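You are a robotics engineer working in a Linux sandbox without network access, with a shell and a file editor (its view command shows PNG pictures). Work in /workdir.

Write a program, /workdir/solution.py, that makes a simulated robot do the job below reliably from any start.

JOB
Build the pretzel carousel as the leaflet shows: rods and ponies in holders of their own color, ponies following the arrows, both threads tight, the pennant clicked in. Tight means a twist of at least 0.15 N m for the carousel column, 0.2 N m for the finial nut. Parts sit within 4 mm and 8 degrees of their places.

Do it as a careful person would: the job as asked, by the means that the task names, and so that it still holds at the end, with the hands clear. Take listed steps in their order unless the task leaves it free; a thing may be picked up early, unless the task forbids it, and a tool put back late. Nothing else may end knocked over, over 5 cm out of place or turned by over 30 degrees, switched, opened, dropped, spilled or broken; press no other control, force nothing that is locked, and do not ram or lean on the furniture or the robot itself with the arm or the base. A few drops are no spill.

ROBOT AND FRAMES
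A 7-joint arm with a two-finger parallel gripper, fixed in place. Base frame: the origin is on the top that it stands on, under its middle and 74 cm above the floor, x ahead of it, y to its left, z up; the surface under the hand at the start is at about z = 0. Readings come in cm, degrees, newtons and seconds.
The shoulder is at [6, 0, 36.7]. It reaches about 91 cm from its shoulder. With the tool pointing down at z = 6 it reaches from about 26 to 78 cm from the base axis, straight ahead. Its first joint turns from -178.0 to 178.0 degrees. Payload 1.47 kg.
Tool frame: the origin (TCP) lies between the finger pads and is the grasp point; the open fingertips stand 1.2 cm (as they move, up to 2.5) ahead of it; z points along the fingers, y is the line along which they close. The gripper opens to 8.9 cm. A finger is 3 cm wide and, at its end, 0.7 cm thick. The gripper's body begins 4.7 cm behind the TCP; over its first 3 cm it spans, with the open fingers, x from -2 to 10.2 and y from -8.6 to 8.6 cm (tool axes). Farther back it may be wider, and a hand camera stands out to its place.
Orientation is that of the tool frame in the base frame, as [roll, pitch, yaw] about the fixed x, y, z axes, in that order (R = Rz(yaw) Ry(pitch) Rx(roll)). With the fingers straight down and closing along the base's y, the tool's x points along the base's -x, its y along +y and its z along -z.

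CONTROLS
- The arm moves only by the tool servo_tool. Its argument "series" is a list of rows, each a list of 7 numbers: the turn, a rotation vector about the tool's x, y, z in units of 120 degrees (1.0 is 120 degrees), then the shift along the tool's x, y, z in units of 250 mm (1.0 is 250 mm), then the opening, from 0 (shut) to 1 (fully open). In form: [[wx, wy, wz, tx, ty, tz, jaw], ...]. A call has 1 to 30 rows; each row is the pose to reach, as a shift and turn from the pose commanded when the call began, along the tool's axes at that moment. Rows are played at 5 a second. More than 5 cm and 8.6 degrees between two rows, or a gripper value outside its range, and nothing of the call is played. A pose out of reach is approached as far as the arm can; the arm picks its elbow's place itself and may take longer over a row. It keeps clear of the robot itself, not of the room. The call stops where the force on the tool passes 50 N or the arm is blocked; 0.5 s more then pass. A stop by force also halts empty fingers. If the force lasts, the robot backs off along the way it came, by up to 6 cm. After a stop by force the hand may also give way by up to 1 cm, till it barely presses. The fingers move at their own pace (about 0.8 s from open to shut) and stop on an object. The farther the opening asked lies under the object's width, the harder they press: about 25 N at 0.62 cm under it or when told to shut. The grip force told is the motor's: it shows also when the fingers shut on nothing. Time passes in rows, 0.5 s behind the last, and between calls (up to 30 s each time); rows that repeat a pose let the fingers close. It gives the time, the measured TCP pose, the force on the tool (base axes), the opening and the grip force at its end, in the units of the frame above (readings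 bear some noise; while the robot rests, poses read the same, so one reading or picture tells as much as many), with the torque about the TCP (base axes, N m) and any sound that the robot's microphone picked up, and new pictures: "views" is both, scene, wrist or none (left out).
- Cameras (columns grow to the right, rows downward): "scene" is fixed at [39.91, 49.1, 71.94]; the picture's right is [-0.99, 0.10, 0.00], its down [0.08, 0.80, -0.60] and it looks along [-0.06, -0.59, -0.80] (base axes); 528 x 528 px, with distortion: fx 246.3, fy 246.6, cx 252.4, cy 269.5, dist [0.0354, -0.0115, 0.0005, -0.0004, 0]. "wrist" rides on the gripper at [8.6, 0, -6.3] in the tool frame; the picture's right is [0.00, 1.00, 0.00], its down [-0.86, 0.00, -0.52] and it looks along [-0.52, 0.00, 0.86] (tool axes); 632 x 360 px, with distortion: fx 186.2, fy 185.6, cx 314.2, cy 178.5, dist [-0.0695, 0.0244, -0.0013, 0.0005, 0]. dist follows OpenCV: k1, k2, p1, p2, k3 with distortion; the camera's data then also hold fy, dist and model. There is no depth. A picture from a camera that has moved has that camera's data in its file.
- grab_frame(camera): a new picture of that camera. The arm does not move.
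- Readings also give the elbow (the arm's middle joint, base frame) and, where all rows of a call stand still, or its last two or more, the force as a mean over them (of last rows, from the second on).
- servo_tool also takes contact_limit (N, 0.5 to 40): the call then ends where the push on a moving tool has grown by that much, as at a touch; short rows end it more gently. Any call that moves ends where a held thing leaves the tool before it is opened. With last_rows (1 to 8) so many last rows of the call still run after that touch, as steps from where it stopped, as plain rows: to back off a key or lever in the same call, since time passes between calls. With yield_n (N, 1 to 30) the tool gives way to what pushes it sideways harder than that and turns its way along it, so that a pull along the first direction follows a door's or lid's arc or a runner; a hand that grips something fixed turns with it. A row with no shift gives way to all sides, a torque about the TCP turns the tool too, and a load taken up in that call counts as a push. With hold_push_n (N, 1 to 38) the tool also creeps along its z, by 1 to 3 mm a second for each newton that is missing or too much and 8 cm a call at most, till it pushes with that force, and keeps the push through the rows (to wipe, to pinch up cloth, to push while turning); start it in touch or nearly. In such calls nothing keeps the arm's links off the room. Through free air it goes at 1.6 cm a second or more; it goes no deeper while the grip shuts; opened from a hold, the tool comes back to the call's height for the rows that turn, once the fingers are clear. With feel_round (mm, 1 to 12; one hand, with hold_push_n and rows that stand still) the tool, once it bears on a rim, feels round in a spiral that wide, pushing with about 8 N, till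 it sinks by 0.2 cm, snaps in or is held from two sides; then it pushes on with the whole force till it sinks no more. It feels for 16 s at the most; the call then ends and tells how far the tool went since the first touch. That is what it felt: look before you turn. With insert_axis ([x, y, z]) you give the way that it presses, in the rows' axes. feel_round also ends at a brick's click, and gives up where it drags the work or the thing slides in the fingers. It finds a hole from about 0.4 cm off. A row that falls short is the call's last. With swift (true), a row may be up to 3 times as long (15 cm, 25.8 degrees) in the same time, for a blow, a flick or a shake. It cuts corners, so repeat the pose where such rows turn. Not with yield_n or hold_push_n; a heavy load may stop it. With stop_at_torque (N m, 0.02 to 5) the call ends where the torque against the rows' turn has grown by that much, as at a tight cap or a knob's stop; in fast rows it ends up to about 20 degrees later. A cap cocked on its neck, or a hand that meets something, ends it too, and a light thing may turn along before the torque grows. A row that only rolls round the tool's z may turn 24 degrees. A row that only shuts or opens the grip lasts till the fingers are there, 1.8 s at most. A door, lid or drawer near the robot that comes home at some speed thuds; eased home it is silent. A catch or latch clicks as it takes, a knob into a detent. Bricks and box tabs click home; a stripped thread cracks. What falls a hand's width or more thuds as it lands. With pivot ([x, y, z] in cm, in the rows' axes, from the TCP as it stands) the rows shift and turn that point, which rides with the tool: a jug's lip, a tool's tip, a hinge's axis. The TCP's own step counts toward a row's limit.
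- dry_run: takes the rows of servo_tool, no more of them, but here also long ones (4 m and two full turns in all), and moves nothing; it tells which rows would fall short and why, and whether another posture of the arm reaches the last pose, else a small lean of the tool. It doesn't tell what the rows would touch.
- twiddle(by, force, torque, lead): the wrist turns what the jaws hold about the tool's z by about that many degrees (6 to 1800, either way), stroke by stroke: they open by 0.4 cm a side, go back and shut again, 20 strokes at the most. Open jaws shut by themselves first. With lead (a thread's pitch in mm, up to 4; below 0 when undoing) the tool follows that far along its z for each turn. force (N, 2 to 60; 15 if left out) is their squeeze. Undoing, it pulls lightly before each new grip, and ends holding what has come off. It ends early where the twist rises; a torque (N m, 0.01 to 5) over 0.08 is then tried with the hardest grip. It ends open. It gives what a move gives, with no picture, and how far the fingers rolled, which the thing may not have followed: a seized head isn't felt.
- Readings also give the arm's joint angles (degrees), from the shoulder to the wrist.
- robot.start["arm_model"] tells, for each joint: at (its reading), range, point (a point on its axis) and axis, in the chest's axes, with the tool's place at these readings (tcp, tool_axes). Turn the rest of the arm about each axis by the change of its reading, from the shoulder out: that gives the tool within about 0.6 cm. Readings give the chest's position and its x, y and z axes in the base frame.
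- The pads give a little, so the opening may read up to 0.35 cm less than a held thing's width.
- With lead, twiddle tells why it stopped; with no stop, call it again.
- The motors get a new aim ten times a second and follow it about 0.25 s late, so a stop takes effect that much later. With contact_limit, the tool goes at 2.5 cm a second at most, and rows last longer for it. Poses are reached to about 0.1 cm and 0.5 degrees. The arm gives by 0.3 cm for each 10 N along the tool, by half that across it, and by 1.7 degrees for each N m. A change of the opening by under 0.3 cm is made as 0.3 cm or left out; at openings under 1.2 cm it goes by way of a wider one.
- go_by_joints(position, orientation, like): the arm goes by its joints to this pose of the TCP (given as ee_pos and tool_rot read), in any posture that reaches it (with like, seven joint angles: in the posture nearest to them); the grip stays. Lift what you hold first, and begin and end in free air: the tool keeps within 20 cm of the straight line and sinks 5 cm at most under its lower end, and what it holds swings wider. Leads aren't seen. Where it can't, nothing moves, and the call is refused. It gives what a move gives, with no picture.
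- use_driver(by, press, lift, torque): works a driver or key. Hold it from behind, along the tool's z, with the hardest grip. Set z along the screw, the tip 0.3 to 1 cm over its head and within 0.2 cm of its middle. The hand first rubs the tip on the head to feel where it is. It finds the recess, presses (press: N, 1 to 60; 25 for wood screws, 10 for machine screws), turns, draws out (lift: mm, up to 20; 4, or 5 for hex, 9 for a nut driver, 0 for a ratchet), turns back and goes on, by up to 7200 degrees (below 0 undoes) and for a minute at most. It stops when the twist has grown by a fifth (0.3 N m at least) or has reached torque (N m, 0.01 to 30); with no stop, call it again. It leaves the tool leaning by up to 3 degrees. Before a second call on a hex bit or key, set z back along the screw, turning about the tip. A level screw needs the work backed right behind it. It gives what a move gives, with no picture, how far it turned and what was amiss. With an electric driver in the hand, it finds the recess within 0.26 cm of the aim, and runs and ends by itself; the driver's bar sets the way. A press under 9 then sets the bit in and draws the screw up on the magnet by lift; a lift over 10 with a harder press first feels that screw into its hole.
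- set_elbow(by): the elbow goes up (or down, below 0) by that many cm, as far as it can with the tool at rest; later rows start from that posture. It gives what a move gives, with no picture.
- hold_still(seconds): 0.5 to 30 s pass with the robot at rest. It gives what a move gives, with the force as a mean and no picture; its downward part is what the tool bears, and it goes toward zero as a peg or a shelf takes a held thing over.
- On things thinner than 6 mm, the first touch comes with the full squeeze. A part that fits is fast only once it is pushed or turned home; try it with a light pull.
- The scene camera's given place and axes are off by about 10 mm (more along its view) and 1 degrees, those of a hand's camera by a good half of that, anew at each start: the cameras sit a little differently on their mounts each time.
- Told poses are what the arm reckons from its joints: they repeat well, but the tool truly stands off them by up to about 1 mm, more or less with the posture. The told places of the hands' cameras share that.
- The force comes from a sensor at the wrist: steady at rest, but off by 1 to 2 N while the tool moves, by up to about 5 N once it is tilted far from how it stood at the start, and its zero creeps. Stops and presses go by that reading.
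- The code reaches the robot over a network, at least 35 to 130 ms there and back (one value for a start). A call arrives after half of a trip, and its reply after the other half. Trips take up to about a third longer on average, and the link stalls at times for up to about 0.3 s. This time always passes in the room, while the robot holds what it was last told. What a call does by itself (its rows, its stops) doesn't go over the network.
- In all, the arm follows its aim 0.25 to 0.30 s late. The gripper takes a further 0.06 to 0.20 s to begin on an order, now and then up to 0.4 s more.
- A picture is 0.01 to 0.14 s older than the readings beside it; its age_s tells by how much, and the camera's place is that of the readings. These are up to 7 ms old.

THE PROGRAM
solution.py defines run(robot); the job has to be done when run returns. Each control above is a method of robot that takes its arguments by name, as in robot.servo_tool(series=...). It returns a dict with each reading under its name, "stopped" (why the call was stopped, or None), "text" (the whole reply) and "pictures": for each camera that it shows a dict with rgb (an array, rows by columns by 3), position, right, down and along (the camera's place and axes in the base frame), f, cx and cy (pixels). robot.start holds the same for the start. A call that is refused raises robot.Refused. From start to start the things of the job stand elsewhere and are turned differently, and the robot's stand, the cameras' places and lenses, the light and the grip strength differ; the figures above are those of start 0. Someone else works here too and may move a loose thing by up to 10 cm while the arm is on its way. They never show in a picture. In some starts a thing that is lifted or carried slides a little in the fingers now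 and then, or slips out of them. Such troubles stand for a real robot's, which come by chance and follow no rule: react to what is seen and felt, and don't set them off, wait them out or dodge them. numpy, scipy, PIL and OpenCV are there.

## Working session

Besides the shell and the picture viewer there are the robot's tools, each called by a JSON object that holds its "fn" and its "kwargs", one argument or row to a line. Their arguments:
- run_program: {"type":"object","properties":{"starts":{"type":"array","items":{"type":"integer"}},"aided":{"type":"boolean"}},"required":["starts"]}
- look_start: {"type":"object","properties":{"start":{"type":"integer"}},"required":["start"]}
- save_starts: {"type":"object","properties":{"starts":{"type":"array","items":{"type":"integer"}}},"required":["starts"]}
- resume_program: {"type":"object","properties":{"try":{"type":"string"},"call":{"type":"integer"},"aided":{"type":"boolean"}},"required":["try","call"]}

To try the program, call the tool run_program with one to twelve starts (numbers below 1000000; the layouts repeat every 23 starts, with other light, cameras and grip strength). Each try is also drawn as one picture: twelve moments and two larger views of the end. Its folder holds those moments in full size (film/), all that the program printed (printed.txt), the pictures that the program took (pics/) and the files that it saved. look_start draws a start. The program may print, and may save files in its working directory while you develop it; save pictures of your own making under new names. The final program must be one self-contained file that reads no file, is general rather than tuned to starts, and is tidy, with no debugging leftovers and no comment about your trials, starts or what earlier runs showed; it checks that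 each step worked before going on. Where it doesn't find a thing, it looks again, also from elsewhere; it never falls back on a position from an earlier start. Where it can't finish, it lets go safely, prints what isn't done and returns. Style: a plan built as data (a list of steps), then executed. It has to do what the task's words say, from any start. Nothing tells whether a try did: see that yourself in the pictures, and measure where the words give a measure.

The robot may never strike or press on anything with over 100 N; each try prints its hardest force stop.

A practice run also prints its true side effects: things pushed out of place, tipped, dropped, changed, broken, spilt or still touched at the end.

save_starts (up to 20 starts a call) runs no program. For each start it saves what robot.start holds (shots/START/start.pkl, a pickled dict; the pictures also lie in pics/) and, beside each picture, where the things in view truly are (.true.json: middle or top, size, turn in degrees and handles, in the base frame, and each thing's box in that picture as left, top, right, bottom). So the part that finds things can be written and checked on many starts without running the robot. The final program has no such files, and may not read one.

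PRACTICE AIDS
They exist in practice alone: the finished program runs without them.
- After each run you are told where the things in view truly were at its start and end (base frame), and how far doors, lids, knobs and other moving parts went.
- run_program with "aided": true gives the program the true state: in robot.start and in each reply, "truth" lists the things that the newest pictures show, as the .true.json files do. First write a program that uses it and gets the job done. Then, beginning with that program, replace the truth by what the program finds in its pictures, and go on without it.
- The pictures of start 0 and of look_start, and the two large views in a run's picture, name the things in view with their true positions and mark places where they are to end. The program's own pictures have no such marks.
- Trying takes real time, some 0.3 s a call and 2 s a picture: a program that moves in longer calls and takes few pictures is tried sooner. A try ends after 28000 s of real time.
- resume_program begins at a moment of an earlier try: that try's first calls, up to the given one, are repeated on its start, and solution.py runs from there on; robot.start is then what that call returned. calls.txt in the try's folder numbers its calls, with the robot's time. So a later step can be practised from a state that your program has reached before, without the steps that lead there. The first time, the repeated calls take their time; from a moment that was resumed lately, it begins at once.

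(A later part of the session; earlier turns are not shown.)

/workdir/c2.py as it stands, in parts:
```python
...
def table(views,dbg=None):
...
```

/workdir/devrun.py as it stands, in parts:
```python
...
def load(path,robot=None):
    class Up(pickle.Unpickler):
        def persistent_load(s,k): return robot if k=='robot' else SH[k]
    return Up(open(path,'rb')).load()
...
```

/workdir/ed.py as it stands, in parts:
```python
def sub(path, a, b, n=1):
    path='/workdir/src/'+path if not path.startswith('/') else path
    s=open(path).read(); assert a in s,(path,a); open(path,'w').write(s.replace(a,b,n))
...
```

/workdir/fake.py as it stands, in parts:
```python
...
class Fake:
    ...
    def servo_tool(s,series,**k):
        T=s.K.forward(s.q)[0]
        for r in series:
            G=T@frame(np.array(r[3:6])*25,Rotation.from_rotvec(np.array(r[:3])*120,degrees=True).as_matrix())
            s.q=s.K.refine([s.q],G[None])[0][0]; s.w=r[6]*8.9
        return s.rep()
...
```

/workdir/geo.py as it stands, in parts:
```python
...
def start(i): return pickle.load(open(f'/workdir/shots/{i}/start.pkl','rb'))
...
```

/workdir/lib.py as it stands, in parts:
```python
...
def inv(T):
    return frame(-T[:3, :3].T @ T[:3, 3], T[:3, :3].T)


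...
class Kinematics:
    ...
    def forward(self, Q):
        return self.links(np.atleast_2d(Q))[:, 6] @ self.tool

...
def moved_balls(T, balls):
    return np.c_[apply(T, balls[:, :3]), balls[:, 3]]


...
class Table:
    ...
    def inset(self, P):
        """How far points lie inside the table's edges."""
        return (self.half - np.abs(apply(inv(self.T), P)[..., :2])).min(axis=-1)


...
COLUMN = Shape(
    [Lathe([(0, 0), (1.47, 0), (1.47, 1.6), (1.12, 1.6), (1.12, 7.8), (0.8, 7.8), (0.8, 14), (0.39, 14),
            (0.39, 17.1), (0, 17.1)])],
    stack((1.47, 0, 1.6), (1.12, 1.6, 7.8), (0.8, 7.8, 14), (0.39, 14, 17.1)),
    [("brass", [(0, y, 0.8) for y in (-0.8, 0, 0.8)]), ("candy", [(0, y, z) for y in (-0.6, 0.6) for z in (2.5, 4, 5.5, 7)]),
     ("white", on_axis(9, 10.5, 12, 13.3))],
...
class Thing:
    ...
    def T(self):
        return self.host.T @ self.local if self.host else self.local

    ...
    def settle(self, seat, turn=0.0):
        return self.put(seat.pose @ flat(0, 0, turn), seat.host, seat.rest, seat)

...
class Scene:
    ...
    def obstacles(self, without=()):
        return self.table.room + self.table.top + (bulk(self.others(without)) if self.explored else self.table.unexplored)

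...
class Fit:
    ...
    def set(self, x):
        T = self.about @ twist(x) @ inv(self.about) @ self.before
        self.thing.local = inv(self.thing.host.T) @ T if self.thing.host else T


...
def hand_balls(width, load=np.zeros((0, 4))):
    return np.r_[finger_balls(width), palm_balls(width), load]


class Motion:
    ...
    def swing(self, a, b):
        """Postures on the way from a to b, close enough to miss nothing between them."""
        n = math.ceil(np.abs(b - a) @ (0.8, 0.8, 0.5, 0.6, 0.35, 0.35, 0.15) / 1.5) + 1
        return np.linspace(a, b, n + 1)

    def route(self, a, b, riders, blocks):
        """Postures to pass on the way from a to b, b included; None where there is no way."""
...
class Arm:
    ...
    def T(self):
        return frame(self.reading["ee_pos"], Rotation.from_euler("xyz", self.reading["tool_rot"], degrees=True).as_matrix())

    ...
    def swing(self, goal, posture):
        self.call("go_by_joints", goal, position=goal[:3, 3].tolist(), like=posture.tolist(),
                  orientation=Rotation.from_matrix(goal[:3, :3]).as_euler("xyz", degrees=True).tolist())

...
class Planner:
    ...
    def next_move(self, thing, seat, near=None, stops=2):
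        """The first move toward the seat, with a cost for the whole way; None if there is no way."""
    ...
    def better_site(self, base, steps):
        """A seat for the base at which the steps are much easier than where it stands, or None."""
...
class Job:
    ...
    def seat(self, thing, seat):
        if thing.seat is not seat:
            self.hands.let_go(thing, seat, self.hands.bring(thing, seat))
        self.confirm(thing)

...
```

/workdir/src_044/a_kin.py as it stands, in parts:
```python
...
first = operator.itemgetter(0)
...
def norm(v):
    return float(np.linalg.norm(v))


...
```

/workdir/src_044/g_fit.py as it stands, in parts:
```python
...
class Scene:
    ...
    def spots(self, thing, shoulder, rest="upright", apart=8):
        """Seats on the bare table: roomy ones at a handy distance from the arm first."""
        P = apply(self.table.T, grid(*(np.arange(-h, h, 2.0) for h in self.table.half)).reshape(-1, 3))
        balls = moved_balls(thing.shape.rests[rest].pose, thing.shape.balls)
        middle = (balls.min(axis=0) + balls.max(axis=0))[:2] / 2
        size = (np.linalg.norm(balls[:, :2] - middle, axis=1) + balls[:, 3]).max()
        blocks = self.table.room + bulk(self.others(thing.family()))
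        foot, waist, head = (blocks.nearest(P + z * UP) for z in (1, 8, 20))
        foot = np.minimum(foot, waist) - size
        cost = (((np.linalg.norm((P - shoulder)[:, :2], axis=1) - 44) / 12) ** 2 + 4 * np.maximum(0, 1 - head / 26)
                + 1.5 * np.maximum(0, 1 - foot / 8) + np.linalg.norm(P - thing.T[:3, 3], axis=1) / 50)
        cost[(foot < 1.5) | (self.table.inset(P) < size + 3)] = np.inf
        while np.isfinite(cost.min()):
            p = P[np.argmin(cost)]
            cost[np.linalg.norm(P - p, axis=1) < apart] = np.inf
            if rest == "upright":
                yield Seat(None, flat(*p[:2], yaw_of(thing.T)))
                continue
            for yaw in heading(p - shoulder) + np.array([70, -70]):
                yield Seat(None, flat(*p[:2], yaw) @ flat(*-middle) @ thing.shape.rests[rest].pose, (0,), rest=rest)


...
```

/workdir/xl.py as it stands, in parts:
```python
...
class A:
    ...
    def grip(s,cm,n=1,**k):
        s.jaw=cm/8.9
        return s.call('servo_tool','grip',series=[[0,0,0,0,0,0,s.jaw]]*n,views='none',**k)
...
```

{"fn": "run_program", "kwargs": {
  "starts": [1012,1013,1014,1015,1016,1017,1018,1019,1020,1021,1022,1023]
}}

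```text
start 1012: the program ran to its end; ended at 1294 s after 596 calls; force stops 0; side effects: none; picture: runs/044_start1012/film.png
truly, at the start (base frame, cm): carousel base middle [22.5, -6.1, 2.1], turned 90.0 degrees; rod guide middle [32.3, 11.3, 1.0], turned -90.0 degrees; pink pretzel rod middle [18.5, -21.2, 7.4], turned 89.0 degrees; white pretzel rod middle [29.9, -21.4, 7.4], turned 89.0 degrees; pink pretzel rod middle [22.3, -21.3, 7.4], turned 89.0 degrees; white pretzel rod middle [33.7, -21.5, 7.4], turned 89.0 degrees; pink pretzel rod middle [26.1, -21.3, 7.4], turned 89.0 degrees; white pretzel rod middle [37.5, -21.5, 7.4], turned 89.0 degrees; blue pony middle [18.1, -31.3, 4.0], turned -118.0 degrees; yellow pony middle [23.4, -34.1, 4.0], turned -118.0 degrees; purple pony middle [28.7, -37.0, 4.0], turned -118.0 degrees; blue pony middle [14.0, -38.9, 4.0], turned -118.0 degrees; yellow pony middle [19.3, -41.7, 4.0], turned -118.0 degrees; purple pony middle [24.6, -44.6, 4.0], turned -118.0 degrees; striped canopy middle [48.8, 32.1, 2.9], turned 166.0 degrees; carousel column middle [13.6, 35.5, 1.1], turned -161.0 degrees
truly, at the end (base frame, cm): carousel base middle [1.0, -33.0, 2.1], turned 70.0 degrees; white pretzel rod middle [4.1, -30.4, 8.8], turned 70.0 degrees; yellow pony middle [5.7, -38.8, 5.6], turned 39.0 degrees; blue pony middle [3.6, -26.1, 5.6], turned 159.0 degrees; yellow pony middle [-3.7, -27.3, 5.6], turned -141.0 degrees; purple pony middle [8.3, -31.8, 5.6], turned 100.0 degrees; striped canopy middle [1.0, -33.1, 15.9], turned 130.0 degrees; carousel column middle [1.0, -33.0, 11.2], turned 29.0 degrees; finial nut middle [1.0, -33.0, 20.2], turned 114.0 degrees; pennant middle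 [-0.1, -31.8, 22.7], turned 132.0 degrees
done: make room round the base
done: screw on the column
done: seat the rod guide
done: seat the white rod
done: seat the white rod
done: seat the white rod
done: seat the pink rod
done: seat the pink rod
done: seat the pink rod
done: seat the yellow pony
done: seat the purple pony
done: seat the purple pony
done: seat the blue pony
done: seat the yellow pony
done: seat the blue pony
done: look over the base
seat the canopy: the canopy is not where it was
done: seat the canopy
done: screw on the finial nut
done: click in the pennant

start 1013: the program ran to its end; ended at 527 s after 281 calls; force stops 0; side effects: cr column on the floor; picture: runs/044_start1013/film.png
truly, at the start (base frame, cm): carousel base middle [43.0, 6.9, 2.1], turned -141.0 degrees; rod guide middle [60.6, 15.7, 1.0], turned -141.0 degrees; pink pretzel rod middle [25.3, 1.3, 7.4], turned 40.0 degrees; white pretzel rod middle [32.6, -7.4, 7.4], turned 40.0 degrees; pink pretzel rod middle [27.7, -1.6, 7.4], turned 40.0 degrees; white pretzel rod middle [35.0, -10.4, 7.4], turned 40.0 degrees; pink pretzel rod middle [30.2, -4.5, 7.4], turned 40.0 degrees; white pretzel rod middle [37.4, -13.3, 7.4], turned 40.0 degrees; blue pony middle [26.7, -18.1, 4.0], turned -153.0 degrees; yellow pony middle [29.4, -23.5, 4.0], turned -153.0 degrees; purple pony middle [32.2, -28.8, 4.0], turned -153.0 degrees; blue pony middle [19.0, -22.0, 4.0], turned -153.0 degrees; yellow pony middle [21.8, -27.4, 4.0], turned -153.0 degrees; purple pony middle [24.5, -32.7, 4.0], turned -153.0 degrees; striped canopy middle [84.3, 20.9, 2.9], turned 115.0 degrees; carousel column middle [48.9, 32.4, 1.1], turned 15.0 degrees
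truly, at the end (base frame, cm): carousel base middle [43.0, 6.9, 2.1], turned -141.0 degrees; rod guide middle [60.6, 15.7, 1.0], turned -141.0 degrees; pink pretzel rod middle [25.3, 1.3, 7.4], turned 40.0 degrees; white pretzel rod middle [32.6, -7.4, 7.4], turned 40.0 degrees; pink pretzel rod middle [27.7, -1.6, 7.4], turned 40.0 degrees; white pretzel rod middle [35.0, -10.4, 7.4], turned 40.0 degrees; pink pretzel rod middle [30.2, -4.5, 7.4], turned 40.0 degrees; white pretzel rod middle [37.4, -13.3, 7.4], turned 40.0 degrees; blue pony middle [26.7, -18.1, 4.0], turned -153.0 degrees; yellow pony middle [29.4, -23.5, 4.0], turned -153.0 degrees; purple pony middle [32.2, -28.8, 4.0], turned -153.0 degrees; blue pony middle [19.0, -22.0, 4.0], turned -153.0 degrees; yellow pony middle [21.8, -27.4, 4.0], turned -153.0 degrees; purple pony middle [24.5, -32.7, 4.0], turned -153.0 degrees; striped canopy middle [84.3, 20.9, 2.9], turned 115.0 degrees; carousel column middle [7.2, 52.4, -72.9], turned 8.0 degrees
done: make room round the base
screw on the column: the arm was stopped on its way: the held thing left the tool; the commanded pose is now the measured one
screw on the column: the column is not where it was
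screw on the column: the column is not where it was
screw on the column: the column is not where it was
screw on the column: the column is not where it was
screw on the column: the column is not where it was
screw on the column: the column is not where it was
screw on the column: the column is not where it was
screw on the column: the column is not where it was
screw on the column: the column is not where it was
screw on the column: the column is not where it was
screw on the column: the column is not where it was
not done: screw on the column
not done: seat the rod guide
not done: seat the white rod
not done: seat the white rod
not done: seat the white rod
not done: seat the pink rod
not done: seat the pink rod
not done: seat the pink rod
not done: seat the purple pony
not done: seat the purple pony
not done: seat the yellow pony
not done: seat the yellow pony
not done: seat the blue pony
not done: seat the blue pony
not done: look over the base
not done: seat the canopy
not done: screw on the finial nut
not done: click in the pennant

start 1014: the program ran to its end; ended at 1189 s after 507 calls; force stops 0; side effects: none; picture: runs/044_start1014/film.png
truly, at the start (base frame, cm): carousel base middle [25.0, 28.5, 2.1], turned 0.0 degrees; rod guide middle [6.9, 35.1, 1.0], turned 116.0 degrees; pink pretzel rod middle [41.4, 18.6, 7.4], turned -176.0 degrees; white pretzel rod middle [40.5, 30.0, 7.4], turned -176.0 degrees; pink pretzel rod middle [41.1, 22.4, 7.4], turned -176.0 degrees; white pretzel rod middle [40.2, 33.8, 7.4], turned -176.0 degrees; pink pretzel rod middle [40.8, 26.2, 7.4], turned -176.0 degrees; white pretzel rod middle [39.9, 37.6, 7.4], turned -176.0 degrees; blue pony middle [50.9, 27.3, 4.0], turned -9.0 degrees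; yellow pony middle [51.8, 33.2, 4.0], turned -9.0 degrees; purple pony middle [52.7, 39.1, 4.0], turned -9.0 degrees; blue pony middle [59.4, 26.0, 4.0], turned -9.0 degrees; yellow pony middle [60.3, 31.9, 4.0], turned -9.0 degrees; purple pony middle [61.2, 37.9, 4.0], turned -9.0 degrees; striped canopy middle [-19.2, 39.5, 2.9], turned -39.0 degrees; carousel column middle [18.4, 40.5, 1.1], turned -2.0 degrees
truly, at the end (base frame, cm): carousel base middle [55.7, -0.7, 2.1], turned -1.0 degrees; white pretzel rod middle [55.8, 3.3, 8.8], turned 133.0 degrees; pink pretzel rod middle [52.3, 1.4, 8.8], turned -166.0 degrees; yellow pony middle [59.6, 5.6, 5.6], turned 149.0 degrees; purple pony middle [52.2, 5.8, 5.6], turned -152.0 degrees; blue pony middle [48.3, -0.5, 5.6], turned -92.0 degrees; striped canopy middle [55.8, -0.7, 15.9], turned -56.0 degrees; carousel column middle [55.7, -0.7, 11.2], turned -151.0 degrees; finial nut middle [55.7, -0.7, 20.2], turned 123.0 degrees; pennant middle [57.4, -0.7, 22.7], turned 0.0 degrees
done: make room round the base
done: screw on the column
done: seat the rod guide
done: seat the white rod
done: seat the pink rod
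done: seat the white rod
done: seat the pink rod
done: seat the pink rod
done: seat the white rod
done: seat the blue pony
done: seat the yellow pony
done: seat the blue pony
done: seat the purple pony
done: seat the yellow pony
done: seat the purple pony
done: look over the base
done: seat the canopy
done: screw on the finial nut
click in the pennant: things don't stand as planned
done: click in the pennant

start 1015: the program ran to its end; ended at 1110 s after 468 calls; force stops 0; side effects: none; picture: runs/044_start1015/film.png
truly, at the start (base frame, cm): carousel base middle [18.7, -35.5, 2.1], turned 94.0 degrees; rod guide middle [17.3, -52.6, 1.0], turned 88.0 degrees; pink pretzel rod middle [34.5, -18.8, 7.4], turned -86.0 degrees; white pretzel rod middle [23.1, -19.7, 7.4], turned -86.0 degrees; pink pretzel rod middle [30.7, -19.1, 7.4], turned -86.0 degrees; white pretzel rod middle [19.3, -19.9, 7.4], turned -86.0 degrees; pink pretzel rod middle [26.9, -19.4, 7.4], turned -86.0 degrees; white pretzel rod middle [15.6, -20.2, 7.4], turned -86.0 degrees; blue pony middle [29.3, -1.7, 4.0], turned 99.0 degrees; yellow pony middle [23.4, -2.7, 4.0], turned 99.0 degrees; purple pony middle [17.5, -3.7, 4.0], turned 99.0 degrees; blue pony middle [27.9, 6.8, 4.0], turned 99.0 degrees; yellow pony middle [22.0, 5.8, 4.0], turned 99.0 degrees; purple pony middle [16.1, 4.8, 4.0], turned 99.0 degrees; striped canopy middle [29.1, -73.4, 2.9], turned -151.0 degrees; carousel column middle [33.7, -43.2, 1.1], turned -177.0 degrees
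truly, at the end (base frame, cm): carousel base middle [18.7, -35.6, 2.1], turned 94.0 degrees; purple pony middle [12.5, -39.7, 5.6], turned -57.0 degrees; blue pony middle [19.1, -43.0, 5.6], turned 4.0 degrees; striped canopy middle [18.7, -35.6, 15.9], turned -157.0 degrees; finial nut middle [18.7, -35.6, 20.2], turned -100.0 degrees; pennant middle [18.6, -33.9, 22.7], turned 92.0 degrees; leaflet middle [-4.8, -36.1, 13.3], turned 85.0 degrees
done: make room round the base
done: screw on the column
done: seat the rod guide
done: seat the pink rod
done: seat the pink rod
done: seat the pink rod
done: seat the white rod
done: seat the white rod
done: seat the white rod
done: seat the blue pony
done: seat the blue pony
done: seat the yellow pony
done: seat the yellow pony
done: seat the purple pony
done: seat the purple pony
done: look over the base
done: seat the canopy
done: screw on the finial nut
done: click in the pennant

start 1016: the program ran to its end; ended at 1318 s after 636 calls; force stops 0; side effects: none; picture: runs/044_start1016/film.png
truly, at the start (base frame, cm): carousel base middle [35.2, -26.1, 2.1], turned 180.0 degrees; rod guide middle [56.5, -33.5, 1.0], turned -167.0 degrees; pink pretzel rod middle [18.9, -21.5, 7.4], turned 4.0 degrees; white pretzel rod middle [19.7, -32.9, 7.4], turned 4.0 degrees; pink pretzel rod middle [19.1, -25.3, 7.4], turned 4.0 degrees; white pretzel rod middle [20.0, -36.7, 7.4], turned 4.0 degrees; pink pretzel rod middle [19.4, -29.1, 7.4], turned 4.0 degrees; white pretzel rod middle [20.2, -40.5, 7.4], turned 4.0 degrees; blue pony middle [9.3, -20.2, 4.0], turned 178.0 degrees; yellow pony middle [9.1, -26.2, 4.0], turned 178.0 degrees; purple pony middle [8.9, -32.2, 4.0], turned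 178.0 degrees; blue pony middle [0.7, -20.0, 4.0], turned 178.0 degrees; yellow pony middle [0.5, -26.0, 4.0], turned 178.0 degrees; purple pony middle [0.3, -32.0, 4.0], turned 178.0 degrees; striped canopy middle [79.6, -41.2, 2.9], turned -129.0 degrees; carousel column middle [74.1, -20.9, 1.1], turned -106.0 degrees
truly, at the end (base frame, cm): carousel base middle [35.2, -26.1, 2.1], turned 180.0 degrees; white pretzel rod middle [35.2, -30.1, 8.8], turned 30.0 degrees; yellow pony middle [31.5, -32.5, 5.6], turned -30.0 degrees; purple pony middle [38.9, -32.5, 5.6], turned 30.0 degrees; blue pony middle [42.6, -26.2, 5.6], turned 90.0 degrees; striped canopy middle [35.2, -26.1, 15.9], turned -135.0 degrees; finial nut middle [35.2, -26.1, 20.2], turned 11.0 degrees; pennant middle [36.9, -26.1, 22.7], turned 0.0 degrees
done: make room round the base
done: screw on the column
done: seat the rod guide
done: seat the white rod
done: seat the white rod
done: seat the white rod
done: seat the pink rod
done: seat the pink rod
done: seat the pink rod
done: seat the purple pony
done: seat the purple pony
done: seat the yellow pony
done: seat the yellow pony
done: seat the blue pony
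done: seat the blue pony
done: look over the base
done: seat the canopy
done: screw on the finial nut
done: click in the pennant

start 1017: the program ran to its end; ended at 1395 s after 624 calls; force stops 0; side effects: none; picture: runs/044_start1017/film.png
truly, at the start (base frame, cm): carousel base middle [31.0, 34.9, 2.1], turned -82.0 degrees; rod guide middle [31.9, 55.8, 1.0], turned -103.0 degrees; pink pretzel rod middle [21.3, 16.5, 7.4], turned 95.0 degrees; white pretzel rod middle [32.7, 17.5, 7.4], turned 95.0 degrees; pink pretzel rod middle [25.1, 16.8, 7.4], turned 95.0 degrees; white pretzel rod middle [36.5, 17.8, 7.4], turned 95.0 degrees; pink pretzel rod middle [28.9, 17.2, 7.4], turned 95.0 degrees; white pretzel rod middle [40.3, 18.1, 7.4], turned 95.0 degrees; blue pony middle [25.3, 4.6, 4.0], turned -101.0 degrees; yellow pony middle [31.2, 3.5, 4.0], turned -101.0 degrees; purple pony middle [37.1, 2.3, 4.0], turned -101.0 degrees; blue pony middle [23.7, -3.8, 4.0], turned -101.0 degrees; yellow pony middle [29.6, -5.0, 4.0], turned -101.0 degrees; purple pony middle [35.4, -6.1, 4.0], turned -101.0 degrees; striped canopy middle [35.6, 76.8, 2.9], turned -144.0 degrees; carousel column middle [13.1, 37.9, 1.1], turned 40.0 degrees
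truly, at the end (base frame, cm): carousel base middle [31.0, 34.9, 2.1], turned -82.0 degrees; blue pony middle [30.0, 42.2, 5.6], turned -172.0 degrees; yellow pony middle [24.1, 37.6, 5.6], turned -112.0 degrees; purple pony middle [25.2, 30.4, 5.6], turned -52.0 degrees; striped canopy middle [31.1, 34.8, 15.9], turned -132.0 degrees; finial nut middle [31.0, 34.9, 20.2], turned -102.0 degrees; pennant middle [29.5, 35.6, 22.7], turned 156.0 degrees; leaflet middle [54.7, 30.6, 13.3], turned -88.0 degrees
done: make room round the base
done: screw on the column
done: seat the rod guide
done: seat the white rod
done: seat the white rod
done: seat the white rod
done: seat the pink rod
done: seat the pink rod
done: seat the pink rod
seat the purple pony: the purple pony is not where it was
done: seat the purple pony
done: seat the purple pony
done: seat the yellow pony
done: seat the yellow pony
done: seat the blue pony
done: seat the blue pony
done: look over the base
done: seat the canopy
done: screw on the finial nut
done: click in the pennant

start 1018: the program ran to its end; ended at 1218 s after 522 calls; force stops 0; side effects: none; picture: runs/044_start1018/film.png
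truly, at the start (base frame, cm): carousel base middle [26.4, -17.1, 2.1], turned 179.0 degrees; rod guide middle [32.5, 6.6, 1.0], turned -67.0 degrees; pink pretzel rod middle [23.5, -34.7, 7.4], turned 90.0 degrees; white pretzel rod middle [34.9, -34.6, 7.4], turned 90.0 degrees; pink pretzel rod middle [27.3, -34.7, 7.4], turned 90.0 degrees; white pretzel rod middle [38.7, -34.6, 7.4], turned 90.0 degrees; pink pretzel rod middle [31.1, -34.6, 7.4], turned 90.0 degrees; white pretzel rod middle [42.5, -34.6, 7.4], turned 90.0 degrees; blue pony middle [26.3, -42.8, 4.0], turned -97.0 degrees; yellow pony middle [32.2, -43.5, 4.0], turned -97.0 degrees; purple pony middle [38.2, -44.3, 4.0], turned -97.0 degrees; blue pony middle [25.2, -51.3, 4.0], turned -97.0 degrees; yellow pony middle [31.1, -52.1, 4.0], turned -97.0 degrees; purple pony middle [37.1, -52.8, 4.0], turned -97.0 degrees; striped canopy middle [38.9, 27.8, 2.9], turned 102.0 degrees; carousel column middle [8.4, -22.1, 1.1], turned 97.0 degrees
truly, at the end (base frame, cm): striped canopy middle [0.4, -47.8, 15.9], turned -158.0 degrees; finial nut middle [0.5, -47.8, 20.2], turned 121.0 degrees; pennant middle [-0.7, -46.6, 22.7], turned 135.0 degrees
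done: make room round the base
done: screw on the column
done: seat the rod guide
done: seat the white rod
done: seat the pink rod
done: seat the white rod
done: seat the pink rod
done: seat the white rod
done: seat the pink rod
done: seat the blue pony
done: seat the yellow pony
done: seat the blue pony
done: seat the purple pony
done: seat the yellow pony
done: seat the purple pony
done: look over the base
done: seat the canopy
done: screw on the finial nut
done: click in the pennant

start 1019: the program ran to its end; ended at 1142 s after 535 calls; force stops 0; side effects: none; picture: runs/044_start1019/film.png
truly, at the start (base frame, cm): carousel base middle [16.8, -34.4, 2.1], turned 7.0 degrees; rod guide middle [42.3, -56.3, 1.0], turned -80.0 degrees; pink pretzel rod middle [28.9, -18.4, 7.4], turned -92.0 degrees; white pretzel rod middle [17.5, -18.0, 7.4], turned -92.0 degrees; pink pretzel rod middle [25.1, -18.2, 7.4], turned -92.0 degrees; white pretzel rod middle [13.7, -17.9, 7.4], turned -92.0 degrees; pink pretzel rod middle [21.3, -18.1, 7.4], turned -92.0 degrees; white pretzel rod middle [9.9, -17.8, 7.4], turned -92.0 degrees; blue pony middle [30.9, -5.8, 4.0], turned 63.0 degrees; yellow pony middle [25.6, -3.1, 4.0], turned 63.0 degrees; purple pony middle [20.2, -0.4, 4.0], turned 63.0 degrees; blue pony middle [34.8, 1.9, 4.0], turned 63.0 degrees; yellow pony middle [29.4, 4.6, 4.0], turned 63.0 degrees; purple pony middle [24.1, 7.3, 4.0], turned 63.0 degrees; striped canopy middle [2.6, -74.1, 2.9], turned 168.0 degrees; carousel column middle [41.6, -33.3, 1.1], turned -7.0 degrees
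truly, at the end (base frame, cm): carousel base middle [16.8, -34.4, 2.1], turned 7.0 degrees; purple pony middle [21.2, -40.3, 5.6], turned 37.0 degrees; yellow pony middle [13.8, -41.2, 5.6], turned -23.0 degrees; striped canopy middle [16.7, -34.4, 15.9], turned -176.0 degrees; finial nut middle [16.8, -34.4, 20.2], turned -77.0 degrees; pennant middle [15.8, -33.1, 22.7], turned 125.0 degrees; leaflet middle [-5.9, -36.3, 13.3], turned 88.0 degrees
done: make room round the base
done: screw on the column
done: seat the rod guide
done: seat the pink rod
done: seat the pink rod
done: seat the pink rod
done: seat the white rod
done: seat the white rod
done: seat the white rod
done: seat the blue pony
done: seat the blue pony
done: seat the yellow pony
done: seat the yellow pony
done: seat the purple pony
done: seat the purple pony
done: look over the base
done: seat the canopy
done: screw on the finial nut
done: click in the pennant

start 1020: the program ran to its end; ended at 1336 s after 593 calls; force stops 0; side effects: none; picture: runs/044_start1020/film.png
truly, at the start (base frame, cm): carousel base middle [40.6, 23.7, 2.1], turned 2.0 degrees; rod guide middle [20.6, 27.4, 1.0], turned -7.0 degrees; pink pretzel rod middle [58.8, 12.0, 7.4], turned -178.0 degrees; white pretzel rod middle [58.3, 23.4, 7.4], turned -178.0 degrees; pink pretzel rod middle [58.6, 15.8, 7.4], turned -178.0 degrees; white pretzel rod middle [58.2, 27.2, 7.4], turned -178.0 degrees; pink pretzel rod middle [58.5, 19.6, 7.4], turned -178.0 degrees; white pretzel rod middle [58.1, 31.0, 7.4], turned -178.0 degrees; blue pony middle [69.5, 20.4, 4.0], turned 12.0 degrees; yellow pony middle [68.3, 26.3, 4.0], turned 12.0 degrees; purple pony middle [67.1, 32.1, 4.0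], turned 12.0 degrees; blue pony middle [77.9, 22.1, 4.0], turned 12.0 degrees; yellow pony middle [76.7, 28.0, 4.0], turned 12.0 degrees; purple pony middle [75.5, 33.9, 4.0], turned 12.0 degrees; striped canopy middle [-3.0, 30.9, 2.9], turned 59.0 degrees; carousel column middle [35.8, 4.2, 1.1], turned -31.0 degrees
truly, at the end (base frame, cm): carousel base middle [40.6, 23.7, 2.1], turned 2.0 degrees; white pretzel rod middle [40.5, 27.7, 8.8], turned 136.0 degrees; blue pony middle [47.9, 23.9, 5.6], turned 91.0 degrees; yellow pony middle [44.1, 30.2, 5.6], turned 153.0 degrees; purple pony middle [36.7, 30.0, 5.6], turned -148.0 degrees; blue pony middle [33.2, 23.6, 5.6], turned -88.0 degrees; striped canopy middle [40.5, 23.7, 15.9], turned 42.0 degrees; finial nut middle [40.6, 23.7, 20.2], turned 158.0 degrees; pennant middle [42.2, 23.8, 22.7], turned 2.0 degrees
done: make room round the base
done: screw on the column
done: seat the rod guide
done: seat the pink rod
done: seat the pink rod
done: seat the pink rod
done: seat the white rod
done: seat the white rod
done: seat the white rod
done: seat the blue pony
done: seat the yellow pony
seat the purple pony: things don't stand as planned
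done: seat the purple pony
done: seat the blue pony
seat the yellow pony: the yellow pony is not where it was
seat the yellow pony: the fingers don't get round the yellow pony
done: seat the yellow pony
done: seat the purple pony
done: look over the base
done: seat the canopy
done: screw on the finial nut
done: click in the pennant

start 1021: the program ran to its end; ended at 1104 s after 491 calls; force stops 0; side effects: none; picture: runs/044_start1021/film.png
truly, at the start (base frame, cm): carousel base middle [34.1, -28.9, 2.1], turned -172.0 degrees; rod guide middle [53.3, -36.8, 1.0], turned 161.0 degrees; pink pretzel rod middle [17.8, -19.0, 7.4], turned 5.0 degrees; white pretzel rod middle [18.7, -30.4, 7.4], turned 5.0 degrees; pink pretzel rod middle [18.1, -22.8, 7.4], turned 5.0 degrees; white pretzel rod middle [19.0, -34.2, 7.4], turned 5.0 degrees; pink pretzel rod middle [18.4, -26.6, 7.4], turned 5.0 degrees; white pretzel rod middle [19.3, -38.0, 7.4], turned 5.0 degrees; blue pony middle [9.6, -37.4, 4.0], turned -179.0 degrees; yellow pony middle [9.7, -43.4, 4.0], turned -179.0 degrees; purple pony middle [9.8, -49.4, 4.0], turned -179.0 degrees; blue pony middle [1.0, -37.6, 4.0], turned -179.0 degrees; yellow pony middle [1.1, -43.6, 4.0], turned -179.0 degrees; purple pony middle [1.2, -49.6, 4.0], turned -179.0 degrees; striped canopy middle [74.8, -31.8, 2.9], turned 129.0 degrees; carousel column middle [33.4, -16.8, 1.1], turned -23.0 degrees
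truly, at the end (base frame, cm): carousel base middle [34.1, -28.9, 2.1], turned -172.0 degrees; yellow pony middle [31.4, -35.8, 5.6], turned -22.0 degrees; purple pony middle [38.7, -34.7, 5.6], turned 38.0 degrees; striped canopy middle [34.1, -28.9, 15.9], turned 125.0 degrees; finial nut middle [34.1, -28.9, 20.2], turned 165.0 degrees; pennant middle [35.8, -28.7, 22.7], turned 7.0 degrees
done: make room round the base
done: screw on the column
done: seat the rod guide
done: seat the white rod
done: seat the white rod
done: seat the white rod
done: seat the pink rod
done: seat the pink rod
done: seat the pink rod
done: seat the yellow pony
done: seat the yellow pony
done: seat the purple pony
done: seat the purple pony
done: seat the blue pony
done: seat the blue pony
done: look over the base
done: seat the canopy
done: screw on the finial nut
done: click in the pennant

start 1022: the program ran to its end; ended at 1770 s after 838 calls; force stops 0; side effects: none; picture: runs/044_start1022/film.png
truly, at the start (base frame, cm): carousel base middle [40.6, 25.6, 2.1], turned 102.0 degrees; rod guide middle [20.7, 25.9, 1.0], turned 85.0 degrees; pink pretzel rod middle [57.7, 11.5, 7.4], turned -175.0 degrees; white pretzel rod middle [56.7, 22.9, 7.4], turned -175.0 degrees; pink pretzel rod middle [57.3, 15.3, 7.4], turned -175.0 degrees; white pretzel rod middle [56.4, 26.6, 7.4], turned -175.0 degrees; pink pretzel rod middle [57.0, 19.1, 7.4], turned -175.0 degrees; white pretzel rod middle [56.0, 30.4, 7.4], turned -175.0 degrees; blue pony middle [69.7, 17.2, 4.0], turned 14.0 degrees; yellow pony middle [68.2, 23.1, 4.0], turned 14.0 degrees; purple pony middle [66.7, 28.9, 4.0], turned 14.0 degrees; blue pony middle [78.1, 19.4, 4.0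], turned 14.0 degrees; yellow pony middle [76.6, 25.2, 4.0], turned 14.0 degrees; purple pony middle [75.1, 31.0, 4.0], turned 14.0 degrees; striped canopy middle [1.9, 35.7, 2.9], turned -87.0 degrees; carousel column middle [32.5, 8.3, 1.1], turned 84.0 degrees
truly, at the end (base frame, cm): carousel base middle [40.6, 25.6, 2.1], turned 102.0 degrees; blue pony middle [39.2, 32.9, 5.6], turned -169.0 degrees; yellow pony middle [33.7, 27.9, 5.6], turned -108.0 degrees; purple pony middle [46.2, 30.5, 5.6], turned 132.0 degrees; striped canopy middle [40.6, 25.6, 15.9], turned -55.0 degrees; finial nut middle [40.6, 25.6, 20.2], turned -81.0 degrees; pennant middle [41.8, 26.7, 22.7], turned 43.0 degrees; leaflet middle [47.5, 50.6, 13.3], turned 2.0 degrees
done: make room round the base
done: screw on the column
done: seat the rod guide
done: seat the pink rod
done: seat the pink rod
done: seat the pink rod
done: seat the white rod
done: seat the white rod
done: seat the white rod
done: seat the blue pony
seat the yellow pony: the yellow pony is not where it was
done: seat the yellow pony
done: seat the purple pony
seat the blue pony: the blue pony is not where it was
done: seat the blue pony
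seat the yellow pony: things don't stand as planned
seat the yellow pony: things don't stand as planned
seat the yellow pony: the yellow pony is not where it was
done: seat the yellow pony
seat the purple pony: things don't stand as planned
seat the purple pony: the purple pony doesn't go in
done: seat the purple pony
done: look over the base
done: seat the blue pony
done: seat the canopy
screw on the finial nut: something is in the way
screw on the finial nut: something is in the way
done: screw on the finial nut
done: click in the pennant

start 1023: the program ran to its end; ended at 1328 s after 611 calls; force stops 0; side effects: none; picture: runs/044_start1023/film.png
truly, at the start (base frame, cm): carousel base middle [40.7, -6.8, 2.1], turned 36.0 degrees; rod guide middle [55.1, 6.8, 1.0], turned -149.0 degrees; pink pretzel rod middle [21.1, -9.7, 7.4], turned 40.0 degrees; white pretzel rod middle [28.4, -18.5, 7.4], turned 40.0 degrees; pink pretzel rod middle [23.5, -12.6, 7.4], turned 40.0 degrees; white pretzel rod middle [30.8, -21.4, 7.4], turned 40.0 degrees; pink pretzel rod middle [26.0, -15.6, 7.4], turned 40.0 degrees; white pretzel rod middle [33.3, -24.3, 7.4], turned 40.0 degrees; blue pony middle [5.4, -20.0, 4.0], turned -100.0 degrees; yellow pony middle [11.3, -21.0, 4.0], turned -100.0 degrees; purple pony middle [17.2, -22.0, 4.0], turned -100.0 degrees; blue pony middle [4.0, -28.4, 4.0], turned -100.0 degrees; yellow pony middle [9.9, -29.5, 4.0], turned -100.0 degrees; purple pony middle [15.8, -30.5, 4.0], turned -100.0 degrees; striped canopy middle [73.1, 22.0, 2.9], turned 5.0 degrees; carousel column middle [50.5, 28.3, 1.1], turned -100.0 degrees
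truly, at the end (base frame, cm): carousel base middle [40.7, -6.8, 2.1], turned 37.0 degrees; yellow pony middle [41.6, -14.1, 5.6], turned 6.0 degrees; blue pony middle [34.7, -11.2, 5.6], turned -54.0 degrees; striped canopy middle [40.7, -6.8, 15.9], turned 40.0 degrees; finial nut middle [40.7, -6.8, 20.2], turned 151.0 degrees; pennant middle [40.5, -5.1, 22.7], turned 97.0 degrees; leaflet middle [58.3, -21.0, 13.3], turned -134.0 degrees
done: make room round the base
done: screw on the column
done: seat the rod guide
done: seat the white rod
done: seat the white rod
done: seat the white rod
done: seat the pink rod
done: seat the pink rod
done: seat the pink rod
done: seat the purple pony
done: seat the yellow pony
done: seat the blue pony
done: seat the purple pony
done: seat the yellow pony
seat the blue pony: the blue pony doesn't go in
seat the blue pony: the blue pony is not where it was
done: seat the blue pony
done: look over the base
done: seat the canopy
done: screw on the finial nut
done: click in the pennant
```

View /workdir/runs/044_start1013/film.png

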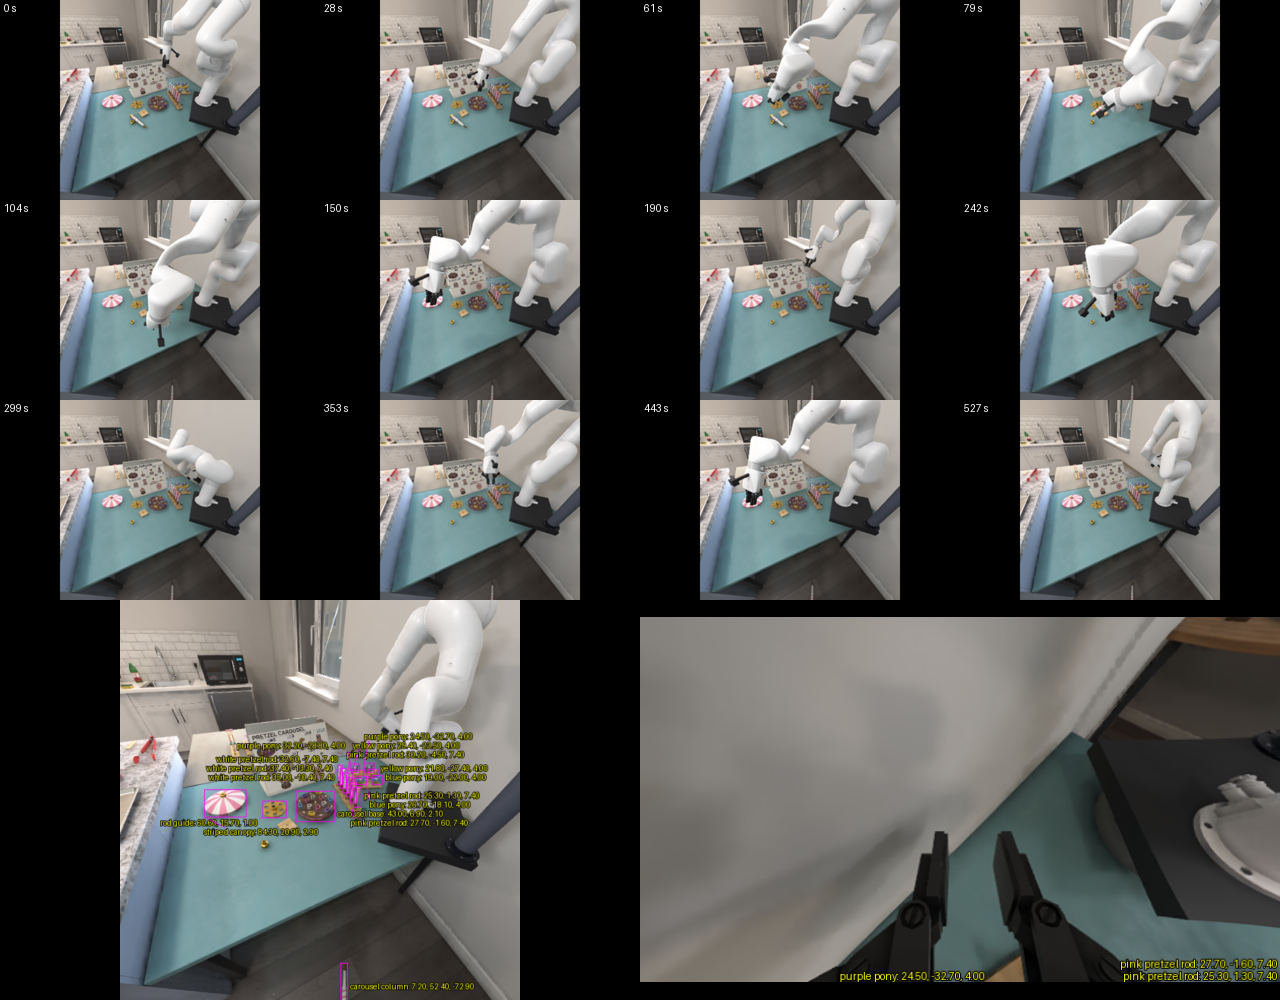

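```bash
cd /workdir && cmp lib.py solution.py && ls runs/044_start1013 && sed -n 25,62p runs/044_start1013/calls.txt | cut -c1-330
```

```text
calls.txt
film
film.png
pics
printed.txt
solution.py
25 37.0 s grab_frame
26 40.7 s go_by_joints
27 43.1 s go_by_joints
28 44.8 s go_by_joints
29 46.4 s go_by_joints
30 46.4 s grab_frame
31 55.3 s servo_tool
32 58.2 s go_by_joints
33 60.9 s go_by_joints
34 61.9 s go_by_joints
35 61.9 s grab_frame
36 67.5 s servo_tool
37 67.5 s grab_frame
38 69.4 s servo_tool
39 70.8 s servo_tool
40 72.0 s servo_tool
41 73.0 s servo_tool
42 76.5 s servo_tool
43 78.9 s go_by_joints
44 81.3 s go_by_joints
45 82.5 s servo_tool
46 86.3 s go_by_joints
47 86.3 s grab_frame
48 89.5 s go_by_joints
49 89.6 s grab_frame
50 92.8 s go_by_joints
51 92.9 s grab_frame
52 98.6 s go_by_joints
53 100.9 s go_by_joints
54 101.0 s grab_frame
55 102.8 s go_by_joints
56 104.5 s go_by_joints
57 104.5 s grab_frame
58 106.7 s go_by_joints
59 108.4 s go_by_joints
60 108.5 s grab_frame
61 116.5 s go_by_joints
62 116.5 s grab_frame
```

```bash
cd /workdir && cat > sol_peek.py <<'E'
def run(robot):
    print(robot.start["text"][:900])
    for k in range(4):
        r = robot.servo_tool(series=[[0,0,0,0,0,0,0]], views="scene")
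        print(r["time"], [(t["name"], t["centre"]) for t in r.get("truth", []) if "column" in t["name"]], [l for l in r["text"].splitlines() if "heard" in l])
E
cp sol_peek.py solution.py; cat runs/044_start1013/pics/046_wrist.json 2>/dev/null | head -c 600; ls runs/044_start1013/pics | sed -n 20,40p
```

```text
{"position": [51.31, 31.8, 16.56], "right": [-0.2789, -0.9603, 0.0027], "down": [-0.9601, 0.2789, 0.0226], "along": [-0.0225, 0.0037, -0.9998], "f": 186.2, "cx": 314.2, "cy": 178.5, "fy": 185.6, "dist": [-0.0695, 0.0244, -0.0013, 0.0005, 0], "model": "radial", "age_s": 0.032}020_wrist.png
023_wrist.json
023_wrist.png
025_wrist.json
025_wrist.png
027_wrist.json
027_wrist.png
030_wrist.json
030_wrist.png
036_wrist.json
036_wrist.png
043_wrist.json
043_wrist.png
046_wrist.json
046_wrist.png
059_wrist.json
059_wrist.png
061_wrist.json
061_wrist.png
064_wrist.json
064_wrist.png
```

{"fn": "resume_program", "kwargs": {
  "try": "044_start1013",
  "call": 44,
  "aided": true
}}

```text
start 1013: the program ran to its end; ended at 85 s after 4 calls; force stops 0; side effects: cr column on the floor; picture: runs/045_start1013/film.png
truly, at the start (base frame, cm): carousel base middle [43.0, 6.9, 2.1], turned -141.0 degrees; rod guide middle [60.6, 15.7, 1.0], turned -141.0 degrees; pink pretzel rod middle [25.3, 1.3, 7.4], turned 40.0 degrees; white pretzel rod middle [32.6, -7.4, 7.4], turned 40.0 degrees; pink pretzel rod middle [27.7, -1.6, 7.4], turned 40.0 degrees; white pretzel rod middle [35.0, -10.4, 7.4], turned 40.0 degrees; pink pretzel rod middle [30.2, -4.5, 7.4], turned 40.0 degrees; white pretzel rod middle [37.4, -13.3, 7.4], turned 40.0 degrees; blue pony middle [26.7, -18.1, 4.0], turned -153.0 degrees; yellow pony middle [29.4, -23.5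, 4.0], turned -153.0 degrees; purple pony middle [32.2, -28.8, 4.0], turned -153.0 degrees; blue pony middle [19.0, -22.0, 4.0], turned -153.0 degrees; yellow pony middle [21.8, -27.4, 4.0], turned -153.0 degrees; purple pony middle [24.5, -32.7, 4.0], turned -153.0 degrees; striped canopy middle [84.3, 20.9, 2.9], turned 115.0 degrees; carousel column middle [48.9, 32.4, 1.1], turned 15.0 degrees
truly, at the end (base frame, cm): carousel base middle [43.0, 6.9, 2.1], turned -141.0 degrees; rod guide middle [60.6, 15.7, 1.0], turned -141.0 degrees; pink pretzel rod middle [25.3, 1.3, 7.4], turned 40.0 degrees; white pretzel rod middle [32.6, -7.4, 7.4], turned 40.0 degrees; pink pretzel rod middle [27.7, -1.6, 7.4], turned 40.0 degrees; white pretzel rod middle [35.0, -10.4, 7.4], turned 40.0 degrees; pink pretzel rod middle [30.2, -4.5, 7.4], turned 40.0 degrees; white pretzel rod middle [37.4, -13.3, 7.4], turned 40.0 degrees; blue pony middle [26.7, -18.1, 4.0], turned -153.0 degrees; yellow pony middle [29.4, -23.5, 4.0], turned -153.0 degrees; purple pony middle [32.2, -28.8, 4.0], turned -153.0 degrees; blue pony middle [19.0, -22.0, 4.0], turned -153.0 degrees; yellow pony middle [21.8, -27.4, 4.0], turned -153.0 degrees; purple pony middle [24.5, -32.7, 4.0], turned -153.0 degrees; striped canopy middle [84.3, 20.9, 2.9], turned 115.0 degrees; carousel column middle [7.2, 52.4, -72.9], turned 8.0 degrees
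time: 81.3
ee_pos: [31.13, 36.83, 25.76]
tool_rot: [-180.0, 63.1, 163.5]
contact_force: [-0.2, 0.0, -0.3]
torque: [-0.02, -0.07, 0.01]
gripper_width: 0.0
gripper_force: 22.0
joint angles: [78.8, 11.3, 3.5, 130.7, -67.0, 74.6, -39.0]
elbow: [7.8, 10.71, 64.4]
chest position: [0.01, -0.01, 36.69]
chest axes: [[1.0, 0.0, 0.0], [0.0, 1.0, 0.0], [0.0, 0.0, 1.0]]
heard: thud
stopped: the held thing left the tool; the commanded pose is now the measured one
82.1 [('carousel column', [11.1, 52.9, -72.9])] ['heard: thud']
82.9 [('carousel column', [7.8, 52.5, -72.9])] []
83.7 [('carousel column', [7.2, 52.4, -72.9])] []
84.5 [('carousel column', [7.2, 52.4, -72.9])] []
```

```bash
cd /workdir && cp lib.py solution.py && cat > t_edge.py <<'E'
import sys,glob,time; sys.path.insert(0,'/workdir')
import devrun
from lib import *
seen=set(); part=int(sys.argv[1])
for d in sorted(glob.glob('runs/04[12]_start*'),key=lambda d:int(d.split('start')[1])%23):
    lay=int(d.split('start')[1])%23
    if lay in seen or lay%2!=part: continue
    seen.add(lay)
    j=devrun.load(sorted(glob.glob(d+'/job*.pkl'))[0]); k=j.kit; tb=j.scene.table; t0=time.time()
    j.motion.caution=1.3; site=j.planner.better_site(k.base,[s for s in j.plan if s.seat]); j.motion.caution=1.0
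    b0=tb.inset(k.base.T[:3,3])
    if site: k.base.settle(site,site.turns[0])
    t1=time.time()
    m=j.planner.next_move(k.column,j.plan[1].seat,j.arm.joints)
    toil=j.planner.toil([s for s in j.plan if s.seat])
    if m:
        a,b=m.stances; r=j.motion.route(a.posture,b.posture,hand_balls(2.2,moved_balls(inv(m.grip.pose),COLUMN.balls)),j.scene.obstacles([k.column]))
        Q=np.concatenate([j.motion.swing(p,q) for p,q in zip([a.posture]+r,r)]) if r else np.array([a.posture]); P=j.motion.kin.forward(Q)[:,:3,3]
    print(lay,'half',tb.half.round(0),'base %.0f'%b0,'-> %.0f %s'%(tb.inset(k.base.T[:3,3]),k.base.T[:2,3].round(0)) if site else '','| column %.0f'%tb.inset(k.column.T[:3,3]),
      m and ('direct' if m.seat.host else 'stop %.0f'%tb.inset(m.seat.pose[:3,3]))+' cost %.1f way min %.0f zmax %.0f'%(m.cost,tb.inset(P).min(),P[:,2].max()),'toil %.1f'%toil,'%.0fs'%(t1-t0),flush=True)
E
(python3 t_edge.py 0 > /tmp/e0.txt 2>&1 & python3 t_edge.py 1 > /tmp/e1.txt 2>&1; wait); sort -n /tmp/e0.txt /tmp/e1.txt | tee /tmp/edge_before.txt
```

```text
0 half [62. 40.] base 36 -> 13 [  0. -32.] | column 19 stop 23 cost 9.0 way min 21 zmax 22 toil 0.0 62s
1 half [61. 42.] base 42  | column 34 stop 12 cost 9.5 way min 10 zmax 26 toil 0.0 1s
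2 half [59. 40.] base 37 -> 14 [56.  1.] | column 25 stop 29 cost 7.1 way min 17 zmax 22 toil 0.0 32s
3 half [58. 39.] base 35  | column 20 stop 24 cost 7.7 way min 25 zmax 21 toil 0.0 1s
4 half [60. 40.] base 40  | column 19 stop 7 cost 6.8 way min 5 zmax 26 toil 0.0 1s
5 half [60. 41.] base 36  | column 22 stop 14 cost 7.1 way min 15 zmax 21 toil 0.0 1s
6 half [60. 40.] base 40 -> 13 [ -1. -47.] | column 23 stop 5 cost 7.0 way min 3 zmax 26 toil 0.0 32s
7 half [60. 40.] base 33  | column 31 stop 24 cost 6.4 way min 23 zmax 21 toil 0.0 1s
8 half [60. 40.] base 37  | column 28 stop 8 cost 7.0 way min 10 zmax 22 toil 0.0 1s
9 half [59. 40.] base 37  | column 26 stop 9 cost 7.2 way min 7 zmax 21 toil 0.0 2s
10 half [60. 40.] base 35  | column 18 stop 6 cost 7.2 way min 4 zmax 21 toil 0.0 1s
11 half [60. 40.] base 33  | column 23 stop 12 cost 8.1 way min 13 zmax 22 toil 0.0 1s
12 half [59. 40.] base 35 -> 13 [ 32. -32.] | column 36 stop 35 cost 11.3 way min 32 zmax 19 toil 0.0 48s
13 half [60. 40.] base 34  | column 32 stop 6 cost 6.7 way min -11 zmax 26 toil 0.0 1s
14 half [62. 42.] base 30 -> 14 [33. 36.] | column 25 stop 32 cost 8.9 way min 31 zmax 22 toil 0.0 36s
15 half [60. 40.] base 31 -> 13 [31. 32.] | column 30 stop 34 cost 7.5 way min 35 zmax 21 toil 0.0 34s
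16 half [62. 42.] base 42 -> 34 [35. 11.] | column 23 stop 9 cost 7.2 way min 11 zmax 21 toil 0.0 64s
17 half [60. 41.] base 17 -> 13 [31. 32.] | column 16 stop 33 cost 8.7 way min 23 zmax 23 toil 0.0 42s
18 half [61. 41.] base 39  | column 29 stop 6 cost 11.2 way min 2 zmax 26 toil 0.3 1s
19 half [60. 40.] base 35  | column 19 stop 8 cost 7.7 way min 10 zmax 21 toil 0.5 1s
20 half [60. 40.] base 35 -> 13 [ 35. -37.] | column 27 stop 20 cost 7.1 way min 20 zmax 22 toil 0.0 28s
21 half [61. 41.] base 34  | column 24 stop 14 cost 7.1 way min 15 zmax 21 toil 0.0 1s
22 half [61. 41.] base 36  | column 21 stop 12 cost 7.2 way min 13 zmax 21 toil 0.0 1s
```

```bash
cd /workdir && python3 - <<'E'
from ed import *
sub('g_fit.py','''"""Seats on the bare table: roomy ones at a handy distance from the arm first."""''','''"""Seats on the bare table: first those that are roomy, well off its edges and at a handy distance from the arm."""''')
sub('g_fit.py','''        foot = np.minimum(foot, waist) - size
        cost = (((np.linalg.norm((P - shoulder)[:, :2], axis=1) - 44) / 12) ** 2 + 4 * np.maximum(0, 1 - head / 26)
                + 1.5 * np.maximum(0, 1 - foot / 8) + np.linalg.norm(P - thing.T[:3, 3], axis=1) / 50)
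        cost[(foot < 1.5) | (self.table.inset(P) < size + 3)] = np.inf
''','''        foot, verge = np.minimum(foot, waist) - size, self.table.inset(P) - size
        cost = (((np.linalg.norm((P - shoulder)[:, :2], axis=1) - 44) / 12) ** 2 + 4 * np.maximum(0, 1 - head / 26)
                + 1.5 * np.maximum(0, 1 - foot / 8) + 4 * np.maximum(0, 1 - verge / 22)
                + np.linalg.norm(P - thing.T[:3, 3], axis=1) / 50)
        cost[(foot < 1.5) | (verge < 3)] = np.inf
''')
E
sh mk.sh; (python3 t_edge.py 0 > /tmp/e0.txt 2>&1 & python3 t_edge.py 1 > /tmp/e1.txt 2>&1; wait); sort -n /tmp/e0.txt /tmp/e1.txt
```

```text
Still running in the background as job /tmp/bash_jobs.1000/a5ff81af56b0 (pid 9132).
```

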